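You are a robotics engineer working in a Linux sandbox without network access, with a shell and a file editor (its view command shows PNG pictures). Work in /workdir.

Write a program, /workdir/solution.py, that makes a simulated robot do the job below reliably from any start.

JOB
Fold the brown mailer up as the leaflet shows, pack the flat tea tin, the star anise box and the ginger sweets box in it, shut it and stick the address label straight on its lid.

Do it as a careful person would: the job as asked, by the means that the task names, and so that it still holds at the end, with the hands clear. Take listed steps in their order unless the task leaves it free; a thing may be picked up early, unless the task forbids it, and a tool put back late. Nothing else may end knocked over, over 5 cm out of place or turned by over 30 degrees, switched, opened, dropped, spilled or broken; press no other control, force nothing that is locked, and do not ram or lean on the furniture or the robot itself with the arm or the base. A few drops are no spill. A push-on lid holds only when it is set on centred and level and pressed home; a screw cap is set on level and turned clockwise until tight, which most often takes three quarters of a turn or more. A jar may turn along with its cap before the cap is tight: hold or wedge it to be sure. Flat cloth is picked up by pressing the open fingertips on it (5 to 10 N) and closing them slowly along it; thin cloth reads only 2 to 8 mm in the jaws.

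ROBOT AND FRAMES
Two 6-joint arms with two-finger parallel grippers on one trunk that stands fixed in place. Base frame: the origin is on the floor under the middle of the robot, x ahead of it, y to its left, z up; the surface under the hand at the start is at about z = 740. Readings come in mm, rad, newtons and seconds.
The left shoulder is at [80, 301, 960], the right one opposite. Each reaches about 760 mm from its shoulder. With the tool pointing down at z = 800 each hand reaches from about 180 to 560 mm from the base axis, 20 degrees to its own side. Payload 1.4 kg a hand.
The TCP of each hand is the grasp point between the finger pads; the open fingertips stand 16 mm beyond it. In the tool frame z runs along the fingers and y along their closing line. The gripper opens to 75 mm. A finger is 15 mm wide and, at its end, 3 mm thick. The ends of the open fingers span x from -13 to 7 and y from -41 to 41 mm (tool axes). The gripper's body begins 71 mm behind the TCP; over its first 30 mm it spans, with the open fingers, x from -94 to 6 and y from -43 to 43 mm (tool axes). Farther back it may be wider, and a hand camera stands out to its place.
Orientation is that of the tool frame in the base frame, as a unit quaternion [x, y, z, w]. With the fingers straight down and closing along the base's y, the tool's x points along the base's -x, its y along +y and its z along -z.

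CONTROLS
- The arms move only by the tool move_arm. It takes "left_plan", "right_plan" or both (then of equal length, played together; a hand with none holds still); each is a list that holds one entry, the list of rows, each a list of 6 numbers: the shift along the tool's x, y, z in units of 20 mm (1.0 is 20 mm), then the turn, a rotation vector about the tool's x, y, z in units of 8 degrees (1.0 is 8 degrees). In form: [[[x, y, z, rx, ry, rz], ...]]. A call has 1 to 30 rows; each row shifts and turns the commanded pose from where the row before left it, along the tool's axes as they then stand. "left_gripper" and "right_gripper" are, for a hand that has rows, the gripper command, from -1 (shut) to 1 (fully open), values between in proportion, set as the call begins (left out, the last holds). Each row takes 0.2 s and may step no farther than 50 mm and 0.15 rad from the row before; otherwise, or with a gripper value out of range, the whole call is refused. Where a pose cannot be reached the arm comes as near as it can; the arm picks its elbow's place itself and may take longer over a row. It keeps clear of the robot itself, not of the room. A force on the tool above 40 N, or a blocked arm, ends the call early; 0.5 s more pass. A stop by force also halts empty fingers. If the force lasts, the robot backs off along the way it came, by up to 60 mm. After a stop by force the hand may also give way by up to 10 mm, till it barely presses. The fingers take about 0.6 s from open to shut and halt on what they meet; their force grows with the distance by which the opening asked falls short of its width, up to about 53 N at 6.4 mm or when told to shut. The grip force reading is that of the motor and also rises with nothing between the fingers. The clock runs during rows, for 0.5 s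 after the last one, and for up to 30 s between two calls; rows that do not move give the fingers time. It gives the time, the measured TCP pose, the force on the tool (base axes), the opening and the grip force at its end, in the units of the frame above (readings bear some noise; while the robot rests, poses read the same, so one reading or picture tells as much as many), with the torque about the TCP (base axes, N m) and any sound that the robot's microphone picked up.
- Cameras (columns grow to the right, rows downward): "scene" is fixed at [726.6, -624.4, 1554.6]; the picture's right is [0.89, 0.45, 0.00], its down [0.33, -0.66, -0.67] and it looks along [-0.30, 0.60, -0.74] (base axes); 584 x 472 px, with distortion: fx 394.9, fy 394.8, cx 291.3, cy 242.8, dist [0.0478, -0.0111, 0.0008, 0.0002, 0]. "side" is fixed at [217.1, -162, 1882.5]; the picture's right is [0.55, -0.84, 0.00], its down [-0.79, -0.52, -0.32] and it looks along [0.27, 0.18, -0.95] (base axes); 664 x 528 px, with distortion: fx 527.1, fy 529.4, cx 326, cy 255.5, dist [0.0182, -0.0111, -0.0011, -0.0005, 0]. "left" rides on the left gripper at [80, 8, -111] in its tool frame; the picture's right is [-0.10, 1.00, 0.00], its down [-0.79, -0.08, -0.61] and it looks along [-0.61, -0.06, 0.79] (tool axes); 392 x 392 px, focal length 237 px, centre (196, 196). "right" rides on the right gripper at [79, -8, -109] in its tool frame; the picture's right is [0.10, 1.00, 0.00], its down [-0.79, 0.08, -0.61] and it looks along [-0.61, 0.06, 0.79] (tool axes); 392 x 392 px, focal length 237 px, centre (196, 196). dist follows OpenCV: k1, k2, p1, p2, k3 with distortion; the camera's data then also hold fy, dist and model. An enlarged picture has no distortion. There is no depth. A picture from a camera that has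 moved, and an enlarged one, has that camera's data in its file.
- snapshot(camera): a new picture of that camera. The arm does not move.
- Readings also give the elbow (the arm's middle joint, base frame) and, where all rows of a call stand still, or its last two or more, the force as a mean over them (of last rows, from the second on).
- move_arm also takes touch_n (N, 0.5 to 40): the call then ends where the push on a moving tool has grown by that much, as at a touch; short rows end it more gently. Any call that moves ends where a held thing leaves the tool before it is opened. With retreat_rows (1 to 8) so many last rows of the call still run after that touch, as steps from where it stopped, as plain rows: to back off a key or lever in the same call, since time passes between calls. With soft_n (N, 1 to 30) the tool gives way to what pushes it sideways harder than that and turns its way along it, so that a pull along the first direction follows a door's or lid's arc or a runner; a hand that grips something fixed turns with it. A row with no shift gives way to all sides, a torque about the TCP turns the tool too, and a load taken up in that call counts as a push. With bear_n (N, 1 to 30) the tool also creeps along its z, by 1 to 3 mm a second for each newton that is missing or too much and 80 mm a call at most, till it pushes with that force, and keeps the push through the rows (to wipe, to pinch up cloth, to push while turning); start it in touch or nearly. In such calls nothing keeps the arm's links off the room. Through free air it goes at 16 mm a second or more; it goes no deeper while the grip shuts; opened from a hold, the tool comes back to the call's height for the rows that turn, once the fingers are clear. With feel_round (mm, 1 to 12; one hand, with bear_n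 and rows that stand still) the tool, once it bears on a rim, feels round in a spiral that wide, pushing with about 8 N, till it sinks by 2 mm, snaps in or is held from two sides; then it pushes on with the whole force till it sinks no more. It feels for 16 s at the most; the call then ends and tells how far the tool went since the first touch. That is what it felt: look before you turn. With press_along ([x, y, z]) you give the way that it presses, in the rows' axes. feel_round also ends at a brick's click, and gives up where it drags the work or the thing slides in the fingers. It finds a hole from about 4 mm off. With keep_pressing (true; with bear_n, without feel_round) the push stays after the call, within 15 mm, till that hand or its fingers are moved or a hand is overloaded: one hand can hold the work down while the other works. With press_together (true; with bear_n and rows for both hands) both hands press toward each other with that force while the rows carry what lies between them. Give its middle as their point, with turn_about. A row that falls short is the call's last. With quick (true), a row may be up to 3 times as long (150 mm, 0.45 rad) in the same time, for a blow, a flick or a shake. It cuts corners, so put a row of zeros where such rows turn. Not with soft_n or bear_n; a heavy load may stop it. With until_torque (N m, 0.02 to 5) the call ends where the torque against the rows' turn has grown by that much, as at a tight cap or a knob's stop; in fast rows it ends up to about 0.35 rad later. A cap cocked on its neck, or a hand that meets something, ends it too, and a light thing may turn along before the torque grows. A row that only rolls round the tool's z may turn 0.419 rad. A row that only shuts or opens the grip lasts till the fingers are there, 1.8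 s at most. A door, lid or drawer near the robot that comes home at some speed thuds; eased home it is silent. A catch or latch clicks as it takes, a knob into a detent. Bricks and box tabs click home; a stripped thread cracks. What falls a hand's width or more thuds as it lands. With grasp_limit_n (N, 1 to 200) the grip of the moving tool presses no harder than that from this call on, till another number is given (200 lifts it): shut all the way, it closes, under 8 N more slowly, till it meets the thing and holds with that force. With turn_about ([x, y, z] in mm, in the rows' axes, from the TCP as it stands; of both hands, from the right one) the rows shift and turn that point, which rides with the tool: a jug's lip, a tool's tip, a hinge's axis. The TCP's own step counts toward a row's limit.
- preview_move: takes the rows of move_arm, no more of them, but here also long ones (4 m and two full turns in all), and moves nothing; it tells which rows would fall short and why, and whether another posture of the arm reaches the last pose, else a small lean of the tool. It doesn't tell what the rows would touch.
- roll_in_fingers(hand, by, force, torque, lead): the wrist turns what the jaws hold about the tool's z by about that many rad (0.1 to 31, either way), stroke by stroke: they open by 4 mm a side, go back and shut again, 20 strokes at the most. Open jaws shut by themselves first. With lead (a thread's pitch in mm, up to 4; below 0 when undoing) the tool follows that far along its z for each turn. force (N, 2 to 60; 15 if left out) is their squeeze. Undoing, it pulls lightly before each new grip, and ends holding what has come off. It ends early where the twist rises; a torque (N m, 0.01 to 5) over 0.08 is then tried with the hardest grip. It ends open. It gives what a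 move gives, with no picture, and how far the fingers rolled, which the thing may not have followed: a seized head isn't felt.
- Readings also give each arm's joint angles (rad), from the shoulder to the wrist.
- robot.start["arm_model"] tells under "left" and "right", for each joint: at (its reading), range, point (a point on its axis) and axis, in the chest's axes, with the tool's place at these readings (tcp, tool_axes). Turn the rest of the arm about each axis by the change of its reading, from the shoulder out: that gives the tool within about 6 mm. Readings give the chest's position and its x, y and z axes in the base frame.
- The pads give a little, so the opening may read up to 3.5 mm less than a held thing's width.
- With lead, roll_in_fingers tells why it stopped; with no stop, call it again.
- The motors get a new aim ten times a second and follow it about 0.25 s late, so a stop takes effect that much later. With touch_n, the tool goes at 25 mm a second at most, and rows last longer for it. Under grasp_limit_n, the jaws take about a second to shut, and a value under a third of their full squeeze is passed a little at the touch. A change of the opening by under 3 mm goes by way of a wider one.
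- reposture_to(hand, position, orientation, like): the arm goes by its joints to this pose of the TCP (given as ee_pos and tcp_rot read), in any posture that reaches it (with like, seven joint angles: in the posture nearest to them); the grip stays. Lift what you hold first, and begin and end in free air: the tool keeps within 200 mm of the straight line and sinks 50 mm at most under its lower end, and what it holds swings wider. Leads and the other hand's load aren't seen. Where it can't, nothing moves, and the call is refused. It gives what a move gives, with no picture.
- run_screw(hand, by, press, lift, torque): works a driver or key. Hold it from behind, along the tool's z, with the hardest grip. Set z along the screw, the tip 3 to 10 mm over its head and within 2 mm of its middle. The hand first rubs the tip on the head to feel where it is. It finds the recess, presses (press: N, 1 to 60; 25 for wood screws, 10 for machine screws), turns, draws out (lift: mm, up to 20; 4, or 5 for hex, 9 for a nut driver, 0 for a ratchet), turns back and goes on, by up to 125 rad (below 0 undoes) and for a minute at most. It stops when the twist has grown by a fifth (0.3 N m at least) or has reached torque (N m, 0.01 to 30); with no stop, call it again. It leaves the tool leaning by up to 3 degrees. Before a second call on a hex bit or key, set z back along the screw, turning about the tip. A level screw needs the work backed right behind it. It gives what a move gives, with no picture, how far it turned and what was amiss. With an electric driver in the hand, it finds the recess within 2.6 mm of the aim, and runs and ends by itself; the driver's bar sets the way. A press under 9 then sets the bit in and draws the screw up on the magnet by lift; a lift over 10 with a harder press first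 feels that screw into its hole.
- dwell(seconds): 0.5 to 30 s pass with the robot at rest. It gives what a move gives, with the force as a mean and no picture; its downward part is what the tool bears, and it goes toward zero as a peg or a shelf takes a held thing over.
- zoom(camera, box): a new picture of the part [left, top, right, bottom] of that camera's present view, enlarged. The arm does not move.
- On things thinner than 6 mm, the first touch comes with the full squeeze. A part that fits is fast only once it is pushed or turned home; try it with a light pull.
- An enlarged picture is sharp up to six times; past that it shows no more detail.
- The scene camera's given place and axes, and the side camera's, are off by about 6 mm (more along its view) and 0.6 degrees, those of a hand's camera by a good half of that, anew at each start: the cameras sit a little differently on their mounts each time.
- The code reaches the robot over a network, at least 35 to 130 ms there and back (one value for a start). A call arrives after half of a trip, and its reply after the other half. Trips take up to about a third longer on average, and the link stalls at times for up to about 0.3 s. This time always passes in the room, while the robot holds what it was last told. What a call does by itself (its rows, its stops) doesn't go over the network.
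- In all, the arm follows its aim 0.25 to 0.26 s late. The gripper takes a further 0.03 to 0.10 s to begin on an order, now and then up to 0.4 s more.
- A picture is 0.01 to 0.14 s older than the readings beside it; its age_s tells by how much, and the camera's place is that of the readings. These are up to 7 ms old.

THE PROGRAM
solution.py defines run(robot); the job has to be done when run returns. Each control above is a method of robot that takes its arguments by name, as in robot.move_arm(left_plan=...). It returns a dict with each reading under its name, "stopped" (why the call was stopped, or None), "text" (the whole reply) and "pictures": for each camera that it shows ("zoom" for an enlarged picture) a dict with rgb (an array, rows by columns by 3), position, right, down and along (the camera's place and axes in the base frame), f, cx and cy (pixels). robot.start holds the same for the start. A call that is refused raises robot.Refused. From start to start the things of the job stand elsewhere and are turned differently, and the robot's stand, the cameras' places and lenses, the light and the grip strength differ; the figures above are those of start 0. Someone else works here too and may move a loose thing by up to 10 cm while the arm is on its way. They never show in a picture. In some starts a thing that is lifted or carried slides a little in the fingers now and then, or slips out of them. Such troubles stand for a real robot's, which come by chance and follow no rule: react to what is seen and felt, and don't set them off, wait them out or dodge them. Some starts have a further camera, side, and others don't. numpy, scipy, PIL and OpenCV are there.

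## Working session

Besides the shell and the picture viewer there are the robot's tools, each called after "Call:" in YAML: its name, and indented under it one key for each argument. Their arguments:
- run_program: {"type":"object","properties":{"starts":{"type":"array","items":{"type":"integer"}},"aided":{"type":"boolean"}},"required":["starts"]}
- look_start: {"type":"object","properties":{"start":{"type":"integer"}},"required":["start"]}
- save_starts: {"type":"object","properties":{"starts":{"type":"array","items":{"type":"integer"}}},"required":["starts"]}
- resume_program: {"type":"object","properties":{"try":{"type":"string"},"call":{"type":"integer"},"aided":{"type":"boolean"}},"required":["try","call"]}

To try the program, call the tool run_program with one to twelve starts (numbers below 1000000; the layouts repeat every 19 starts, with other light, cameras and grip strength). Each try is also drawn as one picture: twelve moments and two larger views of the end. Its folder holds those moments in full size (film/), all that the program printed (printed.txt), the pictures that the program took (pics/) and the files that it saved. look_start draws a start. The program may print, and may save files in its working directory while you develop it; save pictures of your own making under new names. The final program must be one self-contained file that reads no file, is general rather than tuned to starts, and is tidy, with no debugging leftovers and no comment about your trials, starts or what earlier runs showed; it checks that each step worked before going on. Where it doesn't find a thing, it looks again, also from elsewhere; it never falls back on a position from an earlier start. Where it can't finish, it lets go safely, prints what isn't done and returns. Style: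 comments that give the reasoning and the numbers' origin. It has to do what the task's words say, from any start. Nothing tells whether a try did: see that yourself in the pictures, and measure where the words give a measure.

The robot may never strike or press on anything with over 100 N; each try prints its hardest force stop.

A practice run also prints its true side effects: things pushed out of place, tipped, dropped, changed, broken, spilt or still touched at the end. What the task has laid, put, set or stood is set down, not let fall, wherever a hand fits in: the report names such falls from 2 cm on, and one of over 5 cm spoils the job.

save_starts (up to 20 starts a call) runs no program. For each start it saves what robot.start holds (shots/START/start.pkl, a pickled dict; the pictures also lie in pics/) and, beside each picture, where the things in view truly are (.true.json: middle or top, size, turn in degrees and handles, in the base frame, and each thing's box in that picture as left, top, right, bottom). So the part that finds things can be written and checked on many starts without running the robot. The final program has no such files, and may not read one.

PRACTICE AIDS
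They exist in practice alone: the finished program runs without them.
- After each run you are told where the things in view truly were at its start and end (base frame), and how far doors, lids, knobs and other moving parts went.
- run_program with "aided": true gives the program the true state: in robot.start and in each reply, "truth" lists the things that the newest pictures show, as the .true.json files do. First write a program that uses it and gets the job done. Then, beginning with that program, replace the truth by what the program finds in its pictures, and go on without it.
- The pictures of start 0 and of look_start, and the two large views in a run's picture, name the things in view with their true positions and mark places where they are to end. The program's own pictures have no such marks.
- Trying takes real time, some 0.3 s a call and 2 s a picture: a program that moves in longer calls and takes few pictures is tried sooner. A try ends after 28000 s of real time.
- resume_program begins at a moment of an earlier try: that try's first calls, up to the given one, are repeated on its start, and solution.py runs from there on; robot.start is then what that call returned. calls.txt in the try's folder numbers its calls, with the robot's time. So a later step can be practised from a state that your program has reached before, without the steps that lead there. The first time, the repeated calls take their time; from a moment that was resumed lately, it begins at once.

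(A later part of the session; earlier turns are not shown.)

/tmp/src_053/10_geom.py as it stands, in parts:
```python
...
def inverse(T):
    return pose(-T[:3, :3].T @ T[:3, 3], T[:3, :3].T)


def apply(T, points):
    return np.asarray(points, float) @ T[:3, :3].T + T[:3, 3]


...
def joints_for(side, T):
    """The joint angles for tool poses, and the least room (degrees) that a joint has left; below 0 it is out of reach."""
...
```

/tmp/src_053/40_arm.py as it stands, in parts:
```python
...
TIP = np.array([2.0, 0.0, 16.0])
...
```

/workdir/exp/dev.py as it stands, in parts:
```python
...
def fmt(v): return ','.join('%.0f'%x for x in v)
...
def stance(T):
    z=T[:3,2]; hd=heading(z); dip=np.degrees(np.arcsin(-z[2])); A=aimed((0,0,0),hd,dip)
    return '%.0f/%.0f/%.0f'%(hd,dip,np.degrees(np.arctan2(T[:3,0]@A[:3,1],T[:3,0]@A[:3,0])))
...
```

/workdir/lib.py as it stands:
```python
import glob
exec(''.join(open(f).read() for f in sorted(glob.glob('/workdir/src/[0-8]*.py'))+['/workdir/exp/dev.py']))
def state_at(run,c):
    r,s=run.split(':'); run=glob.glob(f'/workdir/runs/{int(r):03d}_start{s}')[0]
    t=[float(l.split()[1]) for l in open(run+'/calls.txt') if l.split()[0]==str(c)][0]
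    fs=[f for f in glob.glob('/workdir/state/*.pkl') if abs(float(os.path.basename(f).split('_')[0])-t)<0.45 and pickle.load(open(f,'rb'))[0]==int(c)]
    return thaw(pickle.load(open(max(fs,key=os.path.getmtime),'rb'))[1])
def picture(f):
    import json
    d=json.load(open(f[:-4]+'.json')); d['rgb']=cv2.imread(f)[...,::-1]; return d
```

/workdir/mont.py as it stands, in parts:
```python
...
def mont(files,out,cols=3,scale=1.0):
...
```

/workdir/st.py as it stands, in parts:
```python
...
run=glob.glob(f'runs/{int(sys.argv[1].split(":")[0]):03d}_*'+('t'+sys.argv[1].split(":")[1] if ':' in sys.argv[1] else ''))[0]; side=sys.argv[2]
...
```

```bash
cd /workdir && cut -c1-170 runs/054_start38/log.txt | grep -v 'roll:\|squeezed\|wiped\|found'
```

```text
tag 231949-3936
    blank [46.3  7.1]
offset -2,-5 -0.6
#82 look get_be: 463,137,117 sh 78
#83 == get_bearings t=175: box 465,142,741 y118
#88 gripped: |l tip 313,-38,27 err 0,0,-2 F -0,-3,-2 op 44.5
#105 gripped: |l tip 196,-221,28 err 0,1,-2 F -0,-3,-2 op 47.4
#126 look drag: 437,201,143 sh 75
#141 look drag: 415,220,168 sh 81
#146 gripped: box 417,224,742 y169 |l tip -130,-253,27 err 3,0,-2 F 2,1,-2 op 47.5
  #159 stopped in row 1 (right hand): the force on the tool passed its limit at 40 N
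  #160 stopped in row 2 (right hand): the force on the tool passed its limit at 40 N
  #163 stopped in row 4 (right hand): the force on the tool passed its limit at 40 N
#169 look drag: 420,228,-159 sh 12 ERR 1,17,13
#169 look drag: 418,245,-172 sh 82
#185 look drag: 394,228,-156 sh 76
  #196 stopped in row 6 (right hand): the force on the tool passed its limit at 40 N
#202 look drag: 381,215,-124 sh 6 ERR 20,3,24
#202 look drag: 396,228,-149 sh 78
#218 look drag: 375,195,-126 sh 77
#235 look drag: 437,94,-80 sh 9 ERR 24,58,28
#235 look drag: 390,136,-108 sh 86
#240 gripped: box 392,139,742 y-108 |l tip -292,-149,27 err -0,1,-1 F -1,2,-2 op 44.5
#261 look drag: 405,188,-96 sh 89
#276 look drag: 418,140,-86 sh 91
#291 look drag: 424,127,-83 sh 91
#292 == lay_out t=591: box 426,131,742 y-82
#302 look lift_w: 424,128,-83 sh 86 Lwing=10
#309 swept: box 405,127,787 y-84 tilt49 back=10 front=49 Lwing=26 lid=5 |l tip -118,73,219 err -1,1,-2 F -5,9,-2
#315 look start_: 424,126,-84 sh 83 tilt14 front=14
    l fold the flap cost max 5.0 at 0, mean 3.4
    l fold the flap cost max 3.6 at 1, mean 1.0
#323 swept: box 429,128,741 y-86 back=108 front=20 Lwall=0 Lwing=12 lid=7 Rwall=0 |l tip -63,-3,184 err -1,2,-3 F -2,5,-0
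#328 look crease: 427,124,-86 sh 79 back=46
#334 swept: front=106 |l tip -67,-43,61 err -4,-8,-7 F -2,-6,1
#339 look crease: 427,125,-87 sh 73 front=53
#345 swept: box 439,132,741 y-90 front=140 LFear=-5 RFear=-6 |l tip 2,-10,34 err 3,11,11 F -1,-10,9
#351 look crease: 437,128,-91 sh 79 front=83
#359 swept: LBear=-8 Lwing=11 lid=6 RBear=-9 |l tip -62,-8,50 err 8,9,17 F -3,3,10
#365 look crease: 435,129,-90 sh 76 back=85 RBear=-9 LBear=-9
#366 == raise_walls t=838: box 437,133,742 y-89 LBear=-22 Lwing=10
    l hold the front wall cost max 1.6 at 0, mean 1.6
#371 pinch: box 438,133,742 y-89 back=82 front=90 LBear=-9 |l tip -30,-58,36 err -0,1,-0 F -0,0,0 op 2.2
#374 look grip_f: 436,129,-90 sh 78 front=90
#377 swept: box 423,140,741 y-87 back=93 front=94 lid=-1 RBear=40 Rwing=-1 |r tip 68,57,38 err 9,16,1 F 9,-0,3
#383 look crease: 432,127,-90 sh 76 RBear=18
#386 swept: box 437,133,741 y-89 back=74 RBear=140 Rwing=-0 |r tip 59,44,39 err 0,2,2 F 4,-2,2
#392 look crease: 435,129,-90 sh 79 back=74 RBear=83
#395 swept: box 443,135,742 y-89 front=89 RFear=150 |r tip 58,-32,29 err 1,4,-0 F -1,3,0
#401 look crease: 440,131,-89 sh 77 RFear=90
#405 look carry: 410,105,-81 sh 79 Rwall=13
    r hold the front wall cost max 2.1 at 3, mean 2.0
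#411 pinch: box 415,108,742 y-81 tilt1 Rwall=12 |r tip 31,-57,37 err 1,2,2 F 1,-0,0 op 2.1
#414 look grip_f: 413,104,-81 sh 78 tilt1 front=90
#417 swept: box 413,106,742 y-81 back=76 LBear=145 |l tip -59,40,35 err -0,-1,-1 F -2,-1,-2
#423 look crease: 411,103,-81 sh 77 LBear=89/85
#426 swept: box 418,106,742 y-81 LFear=148 |l tip -61,-31,28 err -2,3,-1 F -0,1,-4
#432 look crease: 415,103,-82 sh 74 LFear=88
#436 look carry: 410,109,-80 sh 76 Lwall=11
#437 == turn_ears_in t=1046: box 411,112,741 y-80
#440 swept: box 412,112,742 y-80 LBear=88 LFear=89 Lliner=6 Lrim=6 Lwall=86 |l tip -91,-10,130 err -2,1,-2 F -3,3,-2
#445 look crease: 410,108,-80 sh 73 Lwall=40
#448 swept: box 411,112,745 y-80 tilt3 back=91 front=92 Lliner=1 Lrim=1 Lwall=40 lid=8 Rwall=10 |l tip -62,34,196 err -1,3,-0 F -0,5,-1
#453 look crease: 409,108,-80 sh 69 back=85
  #478 heard: click, click
#481 == fold_left t=1143: Lliner=96 Lrim=83
#489 look carry: 408,107,-89 sh 74 back=85 Rwall=9
#492 swept: box 410,112,742 y-88 Rliner=5 Rrim=6 Rwall=87 |r tip 90,-11,130 err 1,-0,-1 F 2,-2,1
#497 look crease: 408,108,-89 sh 72 Rwall=40
  #523 heard: click, click
#531 look carry: 411,104,-81 sh 70 back=85 RFear=85 RBear=82
#538 look fold_r: 411,105,-81 sh 73 LFear=85/90 LBear=84/90
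#539 == fold_right t=1240: box 413,109,741 y-81
    l set the ginger sweets box down cost max 2.2 at 0, mean 2.2
#544 gripped: |l tip -371,185,28 err 1,-0,-5 F -1,1,-4 op 47.9
#555 look pack: 411,105,-82 sh 73 LBear=82/90
    l set the star anise box down cost max 2.8 at 0, mean 2.8
#560 gripped: |l tip -409,-50,29 err -1,-1,-4 F -1,-0,-4 op 45.1
#571 look pack: 411,105,-82 sh 73 LBear=82/90
#576 gripped: |l tip -447,87,26 err -1,-2,-4 F 0,-0,-3 op 51.4
#587 look pack: 411,105,-82 sh 74 LBear=81/90
#588 == pack_goods t=1328:
    l hold the front wall cost max 1.6 at 0, mean 1.6
#591 pinch: box 414,108,742 y-81 |l tip -30,-59,38 err -0,1,2 F 0,1,0 op 2.2
#594 look grip_f: 412,105,-81 sh 74 front=90 LFear=79/90 LBear=81/90
#597 swept: box 415,110,742 y-80 lid=-5 Rwing=149 |r tip 47,45,139 err 2,-2,0 F 2,-5,2
#603 look crease: 413,106,-81 sh 73 Rwing=92 LFear=77/90 LBear=80/90
    r hold the front wall cost max 1.6 at 0, mean 1.6
#609 pinch: box 416,110,742 y-80 lid=-2 Rwing=88 |r tip 31,-58,36 err 1,1,0 F 2,-2,-1 op 2.2
#612 look grip_f: 415,107,-81 sh 71 front=90 RBear=81/90 Rwing=88 LFear=79/90
#615 swept: box 417,109,742 y-81 Lwing=144 lid=-4 |l tip -49,41,135 err -3,-3,-2 F -1,-2,0
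#621 look crease: 416,104,-82 sh 71 RBear=81/90 LFear=78/90 Lwing=86
    l bend the flap cost max 1.9 at 8, mean 0.6
#624 pinch: Lwing=85 lid=-2 |l tip -36,73,223 err -1,0,-1 F 0,2,1 op 2.1
#625 swept: box 420,109,742 y-82 back=83 flap=97 lid=-20 |l tip -37,86,186 err 3,-4,-1 F -1,-1,-0 op 2.1
#633 look bend_f: 417,106,-81 sh 71 back=82 lid=-5 flap=57 RBear=79/90 LFear=81/90
    l tuck the flap in cost max 17.2 at 16, mean 8.6
#636 swept: box 418,110,742 y-81 flap=90 lid=2 |l tip -5,74,187 err -1,0,3 F -2,8,2 op 61.9
#638 swept: flap=129 lid=-4 |l tip -3,74,157 err 1,-4,5 F -2,-9,3 op 62.1
  #640 stopped in row 2 (left hand): the held thing left the tool; the commanded pose is now the measured one
#642 swept: lid=9 |l tip -0,45,151 err 3,0,9 F -2,7,7 op 42.8
#648 look wedged: 416,106,-82 sh 73 lid=11 flap=126 LBear=79/90
#650 swept: box 419,109,741 y-82 back=88 lid=33 |l tip 1,6,132 err 5,1,10 F -0,2,6 op 42.4
  #652 stopped in row 4 (left hand): the held thing left the tool; the commanded pose is now the measured one
#653 swept: box 425,104,741 y-83 flap=127 Lwing=89 lid=60 |l tip 5,-16,99 err 7,4,16 F -1,-1,11 op 41.7
#655 swept: box 425,107,741 y-84 flap=100 lid=75 |l tip -3,-26,89 err 1,4,1 F 1,-1,1 op 51.0
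#657 swept: box 422,108,741 y-83 lid=78 |l tip -4,-33,89 err 0,6,1 F 1,0,2 op 68.2
#667 look tuck: 420,104,-84 sh 76 back=89 lid=94 flap=82 RBear=82 LFear=82/90
#668 == shut t=1511: back=90 flap=87 lid=93
#676 label: |r tip 326,61,160 err 0,0,-1 F 1,1,-2 op 0.1
#678 resync: |l tip 12,5,198 err -1,1,-7 F -4,-4,-0
    label at [ 0.3  1.2 -2. ] [70.6]
#682 label: |r tip 22,-30,83 err 1,0,0 F -0,1,2 op 0.1
#698 look stick_: 419,104,-83 sh 76 LFear=82/90
    label at [ 0.4 -1.2  0.8] [100.]
#702 == stick_label t=1603: box 421,108,741 y-83
#703 == end t=1604: box 421,108,741 y-83 back=90 flap=87 front=89 LBear=90 LFear=90 Lliner=96 Lrim=84 Lwall=90 Lwing=89 lid=92 RBear=90 RFear=90 Rliner=98 Rrim=81 Rwall=9
```

```bash
cd /workdir && sed -n '152,166p;192,198p' runs/054_start38/calls.txt | cut -c1-150; ls runs/054_start47/pics | awk -F_ '$1>=425 && $1<=460' | tr '\n' ' '; ls runs/054_start47/pics | wc -l;  ls runs/054_start47/pics | tail -3; cat sheet.py | head -30; grep -h 'look crease.* back=8.*Bear=-\|look crease.*front=[78]' runs/054_*/log.txt | cut -c1-90; grep -h 'look start_' runs/054_*/log.txt
```

```text
152 300.7 s snapshot
153 304.5 s move_arm
154 306.5 s move_arm
155 310.3 s move_arm
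156 312.4 s move_arm
157 317.2 s move_arm
158 318.7 s move_arm
159 320.7 s move_arm
160 321.9 s move_arm
161 322.8 s move_arm
162 324.2 s move_arm
163 326.1 s move_arm
164 332.0 s move_arm
165 338.1 s move_arm
166 338.2 s snapshot
192 396.9 s move_arm
193 398.4 s move_arm
194 399.6 s move_arm
195 401.0 s move_arm
196 403.5 s move_arm
197 409.5 s move_arm
198 416.0 s move_arm
454_right.json 454_right.png 455_zoom.json 455_zoom.png 456_zoom.json 456_zoom.png 460_left.json 460_left.png 314
548_left.png
550_left.json
550_left.png
"""sheet.py out files... : views with true model overlay"""
import sys
exec(open('/workdir/lib.py').read())
def overlay(v,place,angles,col=(0,255,0),im=None,S=1):
    if im is None:
        im=np.clip(v.rgb,0,255).astype(np.uint8)[...,::-1].copy(); m=np.isnan(v.tones[...,0]); im[m]=(im[m]*.6+np.array([60,0,60])).astype(np.uint8)
        im=cv2.resize(im,None,fx=S,fy=S,interpolation=cv2.INTER_LINEAR)
    if place is None: return im
    for n,M in folded(angles).items():
        o=np.array(PANELS[n][3]); p=v.project(apply(place@M,np.c_[o,np.full(len(o),1.4)]))
        for a,b in zip(p,np.roll(p,-1,0)):
            if a[0]>-900 and b[0]>-900 and abs(a).max()<5000 and abs(b).max()<5000: cv2.line(im,tuple(((a+.5)*S*8-4).astype(int)),tuple(((b+.5)*S*8-4).astype(int)),col,1,cv2.LINE_AA,3)
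    return im
def row(ims,H,W,text=''):
    r=np.hstack([cv2.resize(i,(int(i.shape[1]*H/i.shape[0]),H),interpolation=cv2.INTER_AREA) for i in ims]); r=np.pad(r,((0,0),(0,max(W-r.shape[1],0)),(0,0)))[:,:W].copy()
    cv2.putText(r,text,(3,13),0,.45,(0,255,255),1); return r
if __name__=='__main__':
    R=[]
    for f in sys.argv[2:]:
        d=undump(f); R.append(row([overlay(v,None,None) for v in d['views']],210,950,f[-13:-9]+' '+d['who']+' '+','.join(map(short,d['expected']))+' h:'+','.join(d['holding'])))
    if len(R)%2: R.append(R[0]*0)
    cv2.imwrite(sys.argv[1],np.vstack([np.hstack(R[i:i+2]) for i in range(0,len(R),2)]))
#351 look crease: 437,128,-91 sh 79 front=83
#365 look crease: 435,129,-90 sh 76 back=85 RBear=-9 LBear=-9
#199 look crease: 435,91,-88 sh 81 front=83
#212 look crease: 431,93,-87 sh 75 back=84 RBear=-8 LBear=-10
#225 look crease: 429,79,-89 sh 81 front=83
#238 look crease: 427,81,-88 sh 75 back=86 RBear=-8 LBear=-8
#198 look crease: 429,89,-88 sh 85 front=84
#211 look crease: 426,90,-87 sh 79 back=84 LBear=-7
#226 look crease: 433,80,-85 sh 77 front=83
#239 look crease: 432,81,-85 sh 70 back=85 RBear=0/-10 LBear=-10
#212 look crease: 436,123,-88 sh 82 front=84
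#225 look crease: 432,123,-88 sh 78 back=84 RBear=-8 LBear=-8
#266 look crease: 427,106,-88 sh 78 front=84 RFear=-5 LFear=-4
#279 look crease: 424,108,-87 sh 75 back=85 RBear=-9 LBear=-9
#315 look start_: 424,126,-84 sh 83 tilt14 front=14
#164 look start_: 423,92,-83 sh 82 tilt14 front=14
#190 look start_: 426,82,-85 sh 78 tilt14 front=14
#147 look start_: 424,93,-83 sh 89 tilt2 front=2
#171 look start_: 422,92,-83 sh 87 tilt2 front=2
#196 look start_: 421,90,-82 sh 86 tilt2 front=2
#220 look start_: 422,91,-82 sh 87 tilt2 front=2
#163 look start_: 423,88,-85 sh 86 tilt15 front=14
#190 look start_: 425,81,-81 sh 83 tilt14 front=15
#177 look start_: 424,121,-83 sh 87 tilt14 front=14
#231 look start_: 422,107,-84 sh 80 tilt14 front=14
```

```bash
cd /workdir && cat mont.py | head; ls runs/054_start47/pics/*.png | sed 's/.*\///' | awk -F_ '$1>=440' | tr '\n' ' '; grep -n 'snapshot\|zoom' runs/054_start47/calls.txt | awk -F'[: ]' '$2>=410 && $2<=456 {printf "%s ",$2}'; cat runs/054_start47/pics/460_left.json | cut -c1-400;  sed -n '/== lay_out/,/look crease/p' runs/054_start4[03]/log.txt | cut -c1-190
```

```text
import sys
from PIL import Image, ImageDraw
def mont(files,out,cols=3,scale=1.0):
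    ims=[Image.open(f).convert('RGB') for f in files]
    ims=[im.resize((int(im.width*scale),int(im.height*scale)),Image.LANCZOS) for im in ims]
    w=max(i.width for i in ims);h=max(i.height for i in ims)
    W=Image.new('RGB',(w*min(cols,len(ims)),h*((len(ims)+cols-1)//cols)))
    for k,im in enumerate(ims):
        ImageDraw.Draw(im).text((3,3),files[k].split('/')[-1][:-4],fill=(255,0,255))
        W.paste(im,(w*(k%cols),h*(k//cols)))
454_right.png 455_zoom.png 456_zoom.png 460_left.png 461_right.png 462_zoom.png 463_zoom.png 467_left.png 470_left.png 472_left.png 482_left.png 488_left.png 491_left.png 493_left.png 502_left.png 504_left.png 505_right.png 506_zoom.png 507_zoom.png 509_left.png 518_left.png 521_left.png 522_right.png 523_zoom.png 524_zoom.png 527_left.png 536_left.png 537_scene.png 538_side.png 540_left.png 542_left.png 544_left.png 546_left.png 548_left.png 550_left.png 411 412 413 414 417 420 422 432 438 440 442 451 453 454 455 456 {"position": [202.6, 373.8, 1035.7], "right": [0.8158, 0.5769, 0.04], "down": [0.1269, -0.2459, 0.9609], "along": [0.5642, -0.7789, -0.2738], "f": 236.7, "cx": 196.0, "cy": 196.0, "age_s": 0.04}
#141 == lay_out t=291: box 428,96,742 y-81
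#151 look lift_w: 423,93,-82 sh 86 Lwing=8
    l fold the left wing cost max 1.6 at 2, mean 0.9
#158 swept: box 408,91,786 y-82 tilt49 back=9 front=48 Lwall=1 Lwing=24 lid=5 |l tip -119,77,216 err -2,4,-5 F -3,8,-3
#164 look start_: 423,92,-83 sh 82 tilt14 front=14
    l fold the flap cost max 4.9 at 0, mean 2.8
    l fold the flap cost max 3.3 at 1, mean 0.8
#171 swept: box 431,93,741 y-85 back=106 front=20 Lwall=1 Lwing=11 lid=8 |l tip -64,-1,184 err -2,4,-2 F -3,5,-1
#176 look crease: 426,90,-85 sh 80 back=44
#140 == lay_out t=274: box 422,94,741 y-84
#150 look lift_w: 423,90,-84 sh 90 Lwing=10
#157 swept: box 401,92,787 y-85 tilt50 back=9 front=50 Lwall=1 Lwing=25 lid=4 Rwall=1 |l tip -117,75,219 err -0,3,-3 F -3,6,-2
#163 look start_: 423,88,-85 sh 86 tilt15 front=14
    l fold the flap cost max 4.9 at 0, mean 3.3
    l fold the flap cost max 3.8 at 1, mean 0.9
#170 swept: box 423,91,741 y-87 back=106 front=21 Lwing=12 lid=8 |l tip -62,-3,187 err 0,3,0 F -0,2,0
#175 look crease: 424,86,-86 sh 86 back=45
```

```bash
cd /workdir && cat st.py | cut -c1-250; python3 - <<'E'
exec(open('lib.py').read())
for run,cs in(('54:42',range(140,146)),('54:40',range(158,163)),('54:38',list(range(153,165))+list(range(188,198)))):
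  for c in cs:
    try: s=state_at(run,c)
    except Exception as e: continue
    r=s['last_reply']; B=inverse(s['place'])
    print(run,c,'front',s['ANG'].get('front'),*[f"{h[0]} tip {fmt(apply(a.pose,TIP))} goal {fmt(apply(a.goal,TIP))} F {fmt(a.force)} {stance(a.pose)}"+(' q '+fmt(np.degrees(joints_for(h,a.read)[0])) if h=='right' else '') for h,a in s['arms'].items() if run[-2:]=='38' or h=='left'])
E
python3 -c "
from mont import mont
mont(['runs/054_start47/pics/%d_left.png'%i for i in (482,491,493,518,536)],'v/m.png',5,1)" 2>&1 | tail -1
```

```text
"""st.py RUN side calls... : aim vs reading from saved states"""
import sys
exec(open('lib.py').read())
run=glob.glob(f'runs/{int(sys.argv[1].split(":")[0]):03d}_*'+('t'+sys.argv[1].split(":")[1] if ':' in sys.argv[1] else ''))[0]; side=sys.argv[2]
for c in sys.argv[3:]:
    t=[float(l.split()[1]) for l in open(run+'/calls.txt') if l.split()[0]==c][0]
    fs=[f for f in glob.glob('state/*.pkl') if abs(float(os.path.basename(f).split('_')[0])-t)<0.45 and pickle.load(open(f,'rb'))[0]==int(c)]
    n,st=pickle.load(open(max(fs,key=os.path.getmtime),'rb')); st=thaw(st); a=st['arms'][side]; B=inverse(st['place'])
    print(c,'tip',apply(B@a.pose,TIP),'goal',apply(B@a.goal,TIP),'q',np.degrees(joints_for(side,a.aim)[0]),'dq',np.degrees(joints_for(side,a.read)[0]-joints_for(side,a.aim)[0]),a.force)
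54:42 140 front 49.2 l tip 481,222,956 goal 479,222,961 F 5,2,-1 -72/22/45
54:42 141 front 49.4 l tip 481,222,956 goal 479,222,961 F 3,3,-0 -72/21/45
54:42 142 front 14.5 l tip 596,257,801 goal 596,259,801 F -6,-4,3 -72/21/75
54:42 143 front 1.6 l tip 313,259,988 goal 313,259,988 F 3,1,3 -50/53/175
54:42 144 front 1.6 l tip 301,262,984 goal 301,262,984 F 2,2,1 -49/54/179
54:40 158 front 48.2 l tip 483,222,956 goal 479,219,961 F 7,4,-3 -72/21/45
54:40 159 front 48.7 l tip 482,222,956 goal 479,219,961 F 4,2,-1 -72/21/45
54:40 160 front 14.2 l tip 591,263,798 goal 589,261,801 F -2,-2,-1 -55/10/90
54:40 161 front 13.9 l tip 304,264,984 goal 301,262,985 F 2,-0,-1 -48/54/180
54:38 153 front 0.1 l tip 413,225,769 goal 415,224,769 F 4,-1,-1 59/78/165 r tip 274,-44,988 goal 275,-43,990 F 1,0,1 61/51/180 q 49,-14,117,35,10,11
54:38 154 front 0.1 l tip 411,222,743 goal 409,222,740 F 2,1,6 62/78/168 r tip 274,-44,988 goal 275,-43,990 F 1,1,0 61/51/180 q 49,-14,117,35,10,11
54:38 155 front 0.1 l tip 411,222,743 goal 409,222,740 F 2,-1,7 62/78/168 r tip 341,6,769 goal 344,8,768 F -4,-4,2 60/78/-165 q 47,39,96,28,5,-1
54:38 156 front 0.1 l tip 411,222,743 goal 409,222,740 F 2,-1,6 62/78/168 r tip 339,4,742 goal 337,1,739 F -2,-2,8 60/79/-164 q 47,43,97,25,5,-1
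54:38 157 front 0.1 l tip 402,251,743 goal 388,258,738 F 3,-1,8 60/77/164 r tip 453,21,741 goal 477,28,735 F -11,-6,9 78/82/-147 q 39,71,43,56,7,7
54:38 158 front 0.1 l tip 401,250,743 goal 385,255,738 F 3,-0,3 58/76/163 r tip 483,43,763 goal 494,35,735 F -3,-0,35 66/77/-159 q 38,83,14,68,8,7
54:38 159 front 0.1 l tip 404,250,744 goal 404,250,744 F 1,-1,2 56/76/161 r tip 460,32,743 goal 460,32,743 F 4,3,-2 93/80/-131 q 38,80,24,66,10,7
54:38 160 front 0.1 l tip 405,249,744 goal 405,249,744 F -2,-0,0 53/76/158 r tip 467,35,748 goal 467,35,748 F -2,-2,-4 90/78/-133 q 37,80,23,65,12,7
54:38 161 front 0.1 l tip 403,249,743 goal 398,251,740 F 2,-0,6 54/76/159 r tip 465,29,741 goal 466,31,739 F 7,4,-2 92/79/-131 q 37,80,25,65,11,7
54:38 162 front 0.1 l tip 403,252,766 goal 403,253,768 F 0,-1,-2 57/76/162 r tip 468,31,744 goal 466,31,739 F -6,-5,2 88/79/-136 q 37,79,26,64,11,7
54:38 163 front 0.1 l tip 403,252,767 goal 403,252,767 F -0,-0,0 57/76/162 r tip 455,22,746 goal 455,22,746 F 0,1,-2 105/80/-119 q 37,78,28,66,11,7
54:38 164 front 0.1 l tip 312,288,960 goal 311,288,961 F -0,-1,-0 -37/64/-180 r tip 455,21,746 goal 455,22,746 F 4,2,-1 105/80/-119 q 37,79,26,67,11,7
54:38 188 front 0.1 l tip 404,235,743 goal 402,236,740 F 2,-0,4 61/78/166 r tip 359,11,769 goal 361,10,768 F -4,-2,1 1/78/-149 q 45,39,98,31,-7,-73
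54:38 189 front 0.1 l tip 404,235,743 goal 402,236,740 F 2,0,6 61/78/166 r tip 358,11,742 goal 354,7,738 F 2,1,8 -1/78/-152 q 45,42,98,27,-7,-73
54:38 190 front 0.1 l tip 400,237,742 goal 384,240,738 F 1,0,9 62/78/167 r tip 480,19,741 goal 503,23,734 F -10,-6,8 -12/82/-163 q 35,70,44,57,-4,-63
54:38 191 front 0.1 l tip 400,236,742 goal 385,239,738 F -0,2,9 63/78/169 r tip 512,39,766 goal 521,31,734 F -5,-3,35 9/79/-142 q 35,83,14,70,-3,-63
54:38 192 front 0.1 l tip 402,236,743 goal 387,239,738 F -2,1,3 63/78/169 r tip 477,18,746 goal 508,18,734 F 9,7,-2 10/84/-141 q 34,69,46,56,-1,-62
54:38 193 front 0.1 l tip 403,237,743 goal 387,239,738 F -2,-0,2 64/78/169 r tip 507,36,758 goal 525,25,734 F -4,-2,12 23/81/-127 q 34,78,25,64,0,-62
54:38 194 front 0.1 l tip 410,236,745 goal 397,239,740 F -2,1,-1 56/77/161 r tip 475,29,762 goal 502,29,748 F 8,6,-2 77/86/-75 q 34,76,29,68,5,-61
54:38 195 front 0.1 l tip 423,236,774 goal 409,239,769 F 3,-1,-2 45/76/150 r tip 475,29,761 goal 502,29,748 F 5,4,-1 78/86/-74 q 34,76,29,68,5,-61
54:38 196 front 0.1 l tip 423,236,774 goal 423,236,774 F 1,-0,-0 46/76/150 r tip 453,24,750 goal 453,24,750 F 7,4,-3 139/81/-14 q 33,80,25,74,11,-58
54:38 197 front 0.1 l tip 311,287,966 goal 312,286,965 F 3,0,1 -37/62/-180 r tip 453,24,751 goal 453,24,750 F 4,2,-1 137/81/-16 q 33,80,26,73,11,-58
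(1960, 392)
```

View /workdir/v/m.png

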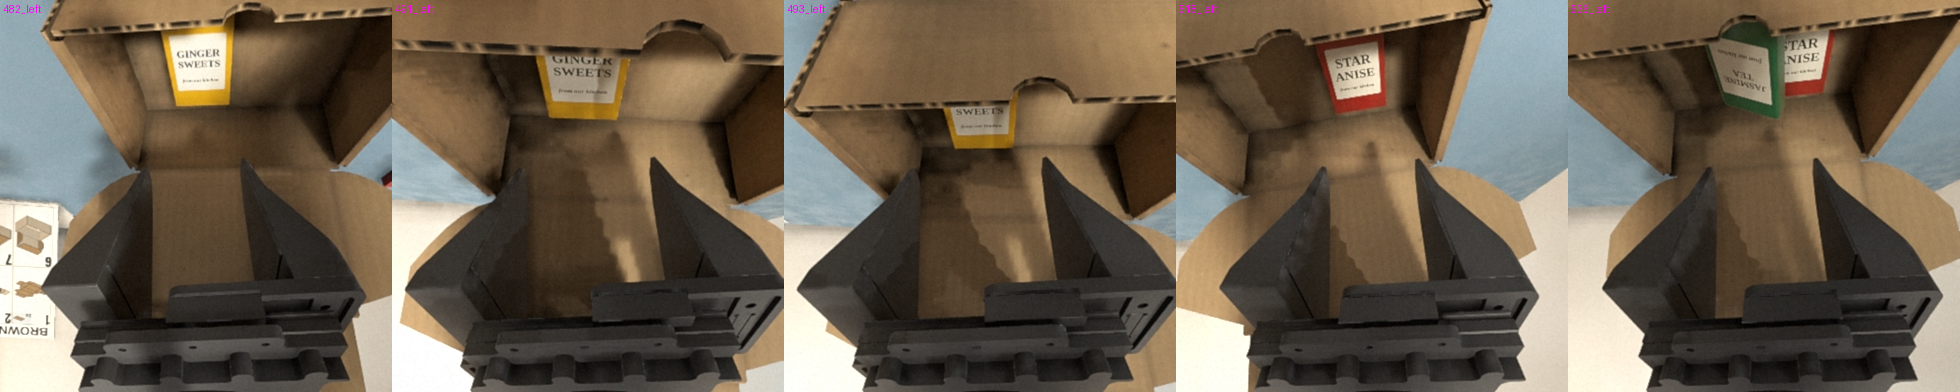

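```bash
cd /workdir && for s in 40 41 43 47 50 56; do echo "== $s"; grep -v 'roll:\|squeezed\|wiped\|swept\|pinch:\|gripped\|== \|left the tool\|heard' runs/054_start$s/log.txt | sed -E 's/ [LR][FB]ear=[0-9]+\/90//g; s/ look / /; s/: [0-9,-]+ sh / /; s/cost max//; s/, mean.*//; s/^ +//' | grep -v 'found.*err -\?[0-4],-\?[0-4],-\?[0-2] sh .*[5-9][0-9]\| [12]\.[0-9] at' | tr '\n' ';' | cut -c1-1700; echo; done
```

```text
== 40
tag 231948-6953;blank [ 4.4 42.5];offset -4,-2 -0.5;found leafle at 776,-277,-85 sh 25,11,13,24;#82 get_be 81;#125 drag 90;#140 drag 90;#151 lift_w 86 Lwing=8;#164 start_ 82 tilt14 front=14;l fold the flap  4.9 at 0;l fold the flap  3.3 at 1;#176 crease 80 back=44;#187 crease 76 front=51;#199 crease 81 front=83;#212 crease 75 back=84 RBear=-8 LBear=-10;#221 grip_f 75 front=93;#230 crease 74 back=70 RBear=85;#239 crease 78 RFear=87;#243 carry 74 tilt1 Rwall=13;#252 grip_f 75 front=88;#261 crease 77 LBear=85;#270 crease 78 LFear=87;#274 carry 72 tilt1 Lwall=13;#283 crease 72 Lwall=40;#291 crease 71 back=85;#323 carry 69 back=85 Rwall=10 LFear=86;#331 crease 70 Rwall=40;#366 carry 71 back=85 RFear=85;#373 fold_r 73 RBear=84 LBear=81;found ginger err 25,3,1 sh 52;found ginger err 20,2,0 sh 52;found ginger err 19,3,1 sh 55;found ginger err 23,3,1 sh 51;#442 pack 74;l set the star anise box down  3.2 at 0;found star a err 22,4,1 sh 59;#458 pack 73;#474 pack 73;#481 grip_f 73 front=92 Rliner=105/99;#490 crease 68 Rwing=85;#499 grip_f 67 front=89 Rwall=84/90 Rliner=100;#508 crease 66 Lwing=83;#520 bend_f 71 lid=-5 flap=56 Rwall=82/90;l tuck the flap in  26.5 at 16;#535 wedged 69 lid=10 flap=131 Rwall=90 Rwing=88;#554 tuck 73 back=90 lid=90 flap=85 Lrim=82/93 Lliner=98/86;#563 label: |r tip 324,132,160 err 0,1,-2 F 1,-2,-2 op 0.2;label at [ 0.  -0.3 -1.8] [71.6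];#568 label: |r tip 21,-29,83 err 0,-0,0 F 1,1,1 op 0.2;#584 stick_ 72 Lrim=82/93 Lliner=99/86;label at [0.8 0.  1.5] [94.];

== 41
tag 231949-1048;blank [46.5 10.5];offset 7,-6 0.1;found leafle at 652,-447,-71 sh 0,22,20,28;#82 get_be 73;#136 drag 79;#151 drag 81;#166 drag 83;#177 lift_w 78 Lwing=8;#190 start_ 78 tilt14 front=14;l fold the flap  6.5 at 0;l fold the flap  4.0 at 1;#202 crease 75 back=45;#213 crease 77 front=50;#225 crease 81 front=83;#238 crease 75 back=86 RBear=-8 LBear=-8;#247 grip_f 76 front=90;#256 crease 75 back=73 RBear=82;#265 crease 74 RFear=90;#270 carry 72 tilt1 Rwall=13;#279 grip_f 72 front=89;#288 crease 74 LBear=86;#297 crease 74 LFear=92;#301 carry 73 Lwall=12;#310 crease 72 Lwall=41;#318 crease 70 back=87 Rwing=-1;#354 carry 73 back=85 Rwall=9;#362 crease 70 Rwall=40;#396 carry 68 back=86 RFear=85 RBear=84;#403 fold_r 69;#420 pack 70;#436 pack 68;#452 pack 69;#459 grip_f 65 front=89;#468 crease 64 Rwing=87;#477 grip_f 59 front=89;#487 crease 64 Lwing=86;#493 the right forearm leant on something, up to 4 N;#499 bend_f 63 back=83 lid=-2 flap=56;#512 wedged 62 lid=6 flap=135 Rwall=90;#530 tuck 64 back=91 lid=91 flap=85;#539 label: |r tip 477,-168,165 err 0,2,-1 F -0,-2,-2 op 0.3;label at [-0.3 -1.4 -0.9] [70.2];#544 label: flap=90 lid=90 |r tip 21,-25,82 err -0,2,-1 F 4,-2,3 op 0.3;#560 stick_ 62;label at [2.7 2.7 1.5] [99.5];

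== 43
tag 231948-6332;blank [31.3 32.6];offset 1,-5 0.2;found leafle at 671,-423,-88 sh 37,35,21,28;#83 get_be 81;found flat t err -0,0,1 sh 100;#123 drag 91;#139 drag 92;#150 lift_w 90 Lwing=10;#163 start_ 86 tilt15 front=14;l fold the flap  4.9 at 0;l fold the flap  3.8 at 1;#175 crease 86 back=45;#186 crease 85 front=51;#198 crease 85 front=84;#211 crease 79 back=84 LBear=-7;#220 grip_f 74 front=89 back=78;#229 crease 73 lid=9/-0 RBear=24;#238 crease 73 back=71/76 lid=5/-0 RBear=81;#247 crease 78 RFear=89;#251 carry 79 Rwall=13;#260 grip_f 77 front=90 LBear=-8;#269 crease 77 LBear=86;#278 crease 80 LFear=88;#282 carry 76 tilt1 Lwall=13;#291 crease 76 tilt1 Lwall=41;#299 crease 74 back=84 Rwall=9;#307 crease 76 back=84;#315 crease 75 back=84;#323 crease 76 back=84;TROUBLE fold_left the back would not stay folded ['lock_side', 'ensure'];

== 47
tag 231948-1553;blank [44.6  7.5];offset 13,-2 -0.8;found leafle at 834,-386,-91 sh 37,21,11,29;#84 get_be 81;#135 drag 84;#151 drag 84;#166 drag 85;#177 lift_w 77 Lwing=10;#190 start_ 83 tilt14 front=15;#203 crease 81 back=46;#214 crease 80 front=51;#226 crease 77 front=83;#239 crease 70 back=85 RBear=0/-10 LBear=-10;#248 grip_f 79 front=93 RBear=-10;#257 crease 75 RBear=23;#266 crease 81 back=75 RBear=82;#275 crease 80 RFear=90;#280 carry 77 Rwall=13;#289 grip_f 70 front=90;#298 crease 72 LBear=88;#307 crease 69 LFear=91;#311 carry 71 Lwall=13;#320 crease 71 Lwall=40;#328 crease 69 back=86;#354 stopped in row 13 (left hand): the force on the tool passed its limit at 42 N;#365 carry 76 back=85 Rwall=9;#373 crease 72 Rwall=39;#407 carry 73 back=85 RFear=85 RBear=85;#414 fold_r 71;found ginger err -7,-2,0 sh 87;#418 resync: |l tip -359,144,52 err -0,-2,-6 F 2,-6,1 op 74.4;found ginger err 23,4,3 sh 45;l reach the ginger sweets box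  3.1 at 1;found ginger err 16,12,-73 sh 28;#456 pack 1 ERR 43,-210,6 back=104;#456 pack 74 RBear=78;#473 pack 76;found flat t err 2,-4,-2 sh 26;found flat t err 15,35,-3 sh 26,0,16,16;found flat t err 15,4,-19 sh 9,13,10,12,2,15;found flat t err 20,0,-2 sh 4,29,3,4,7,17,0,5;TROUBLE pack_goods not to be seen: the flat tea tin ['pack', 'transfer', 'survey'];

== 50
tag 231949-1446;blank [42.8  7.1];offset -9,-1 0.1;found leafle at 726,-224,-87 sh 15,33,17,17;#83 get_be 78;#121 drag 80;#138 drag 91;#153 drag 92;#164 lift_w 89 Lwing=10;#177 start_ 87 tilt14 front=14;l fold the flap  4.1 at 0;l fold the flap  3.3 at 1;#189 crease 83 back=45;#200 crease 82 front=50;#212 crease 82 front=84;#225 crease 78 back=84 RBear=-8 LBear=-8;#234 grip_f 79 front=90;#243 crease 71 ERR -2,-0,0 tilt1 RBear=20;#252 crease 78 back=72 RBear=82;#261 crease 78 RFear=89;#265 carry 78 Rwall=13 Lwing=11;#274 grip_f 80 front=91;#283 crease 78 LBear=84;#292 crease 79 LFear=89;#296 carry 80 Lwall=12;#305 crease 78 Lwall=40;#313 crease 79 back=85;#349 carry 77 back=84 Rwall=9;r fold the right liner  3.3 at 0;#357 crease 77 Rwall=41;#387 carry 69 back=85 RFear=86 RBear=86;#395 fold_r 70;#412 pack 72;l set the star anise box down  3.8 at 0;#428 pack 73;found flat t err -3,2,1 sh 45;#445 pack 73;#452 grip_f 73 front=91;#461 crease 71 back=90 Rwing=89;#470 grip_f 70 front=92;#479 crease 70 Lwing=86;#485 the right forearm leant on something, up to 7 N;#486 the right forearm leant on something, up to 6 N;#491 bend_f 65 back=83 lid=1 flap=57 Rwall=86;#504 wedged 74 lid=10 flap=124/131 RBear=80;#522 tuck 69 back=92 lid=86 flap=88;#531 label: |r tip 369,-79,164 err -2,-0,-2 F 1,-3,-1 op 0.2;label at [-3.7 -2.3 -0.4] [72.1];#536 label: |r tip 23,-25,87 err -1,2,4 F -1,-1,3 op 0.2;#552 stick_ 69;label at [ 4.8  5.9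 -0.2] [99.8];

== 56
tag 231949-3252;blank [36.9 34.7];offset 3,-6 0.2;found leafle at 785,-164,-90 sh 37,16,19,28;#83 get_be 92;#110 drag 87;#127 drag 85;#144 drag 88;#161 drag 11 ERR 16,2,20;#161 drag 91;#176 drag 91;#192 drag 90;#207 drag 91;#218 lift_w 87 Lwing=8;#231 start_ 80 tilt14 front=14;l fold the flap  4.6 at 0;l fold the flap  3.9 at 1;#243 crease 77 back=45;#254 crease 78 front=50;#266 crease 78 front=84 RFear=-5 LFear=-4;#279 crease 75 back=85 RBear=-9 LBear=-9;#288 grip_f 79 front=90;#297 crease 76 RBear=21 Rwing=9;#306 crease 79 back=76 RBear=85;#315 crease 79 RFear=93;#319 carry 79 Rwall=12;#328 grip_f 77 front=89;#337 crease 79 LBear=82;#346 crease 80 LFear=86;#350 carry 74 tilt1 Lwall=13;#359 crease 74 tilt1 Lwall=39;#367 crease 71 back=86 Lwall=35;#399 carry 78 back=84 Rwall=10;#407 crease 77 Rwall=39;#410 the left forearm leant on something, up to 6 N;#411 the left forearm leant on something, up to 5 N;#415 crease 76 back=85;#449 carry 72 back=85 RFear=84 RBear=84;#456 fold_r 70;#469 resync: |l tip -181,-85,240 err -6,2,-1 F 1,2,2;#474 pack 75;l set the star anise box down  8.9 at 0;#491 pack 73;#507 pack 72;#514 grip_f 75 front=92;#523 crease 71 Rwing=91;#532 grip_f 67 front=89;#542 crease 71 Lwing=81;#554 bend_f 68 lid=-5 flap=59;l tuck the flap in  24.1 at 16;#569 wedged 72 lid=9 flap=122/129;#589 tuck 71 back=89 lid=92 flap=83 Lrim=82/93 Lliner=99/86;#598 label: |r tip 350,33,161 err 1,-1,-1 F -1,3,-3 op 0.2;#600 resync: |l tip 10,5,199 err -1,2,-6 F -3,-6,-4;label at [-1.5 -4.8 -1.5] [69.];#604 label: |r tip 22,-24,83 err 0,-0,-0 F 1,1,1 op 0.2;#620 stick_ 71 Lrim=82/93 Lliner=99/87;label at [1.4 0.7 0.3] [100.];
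```

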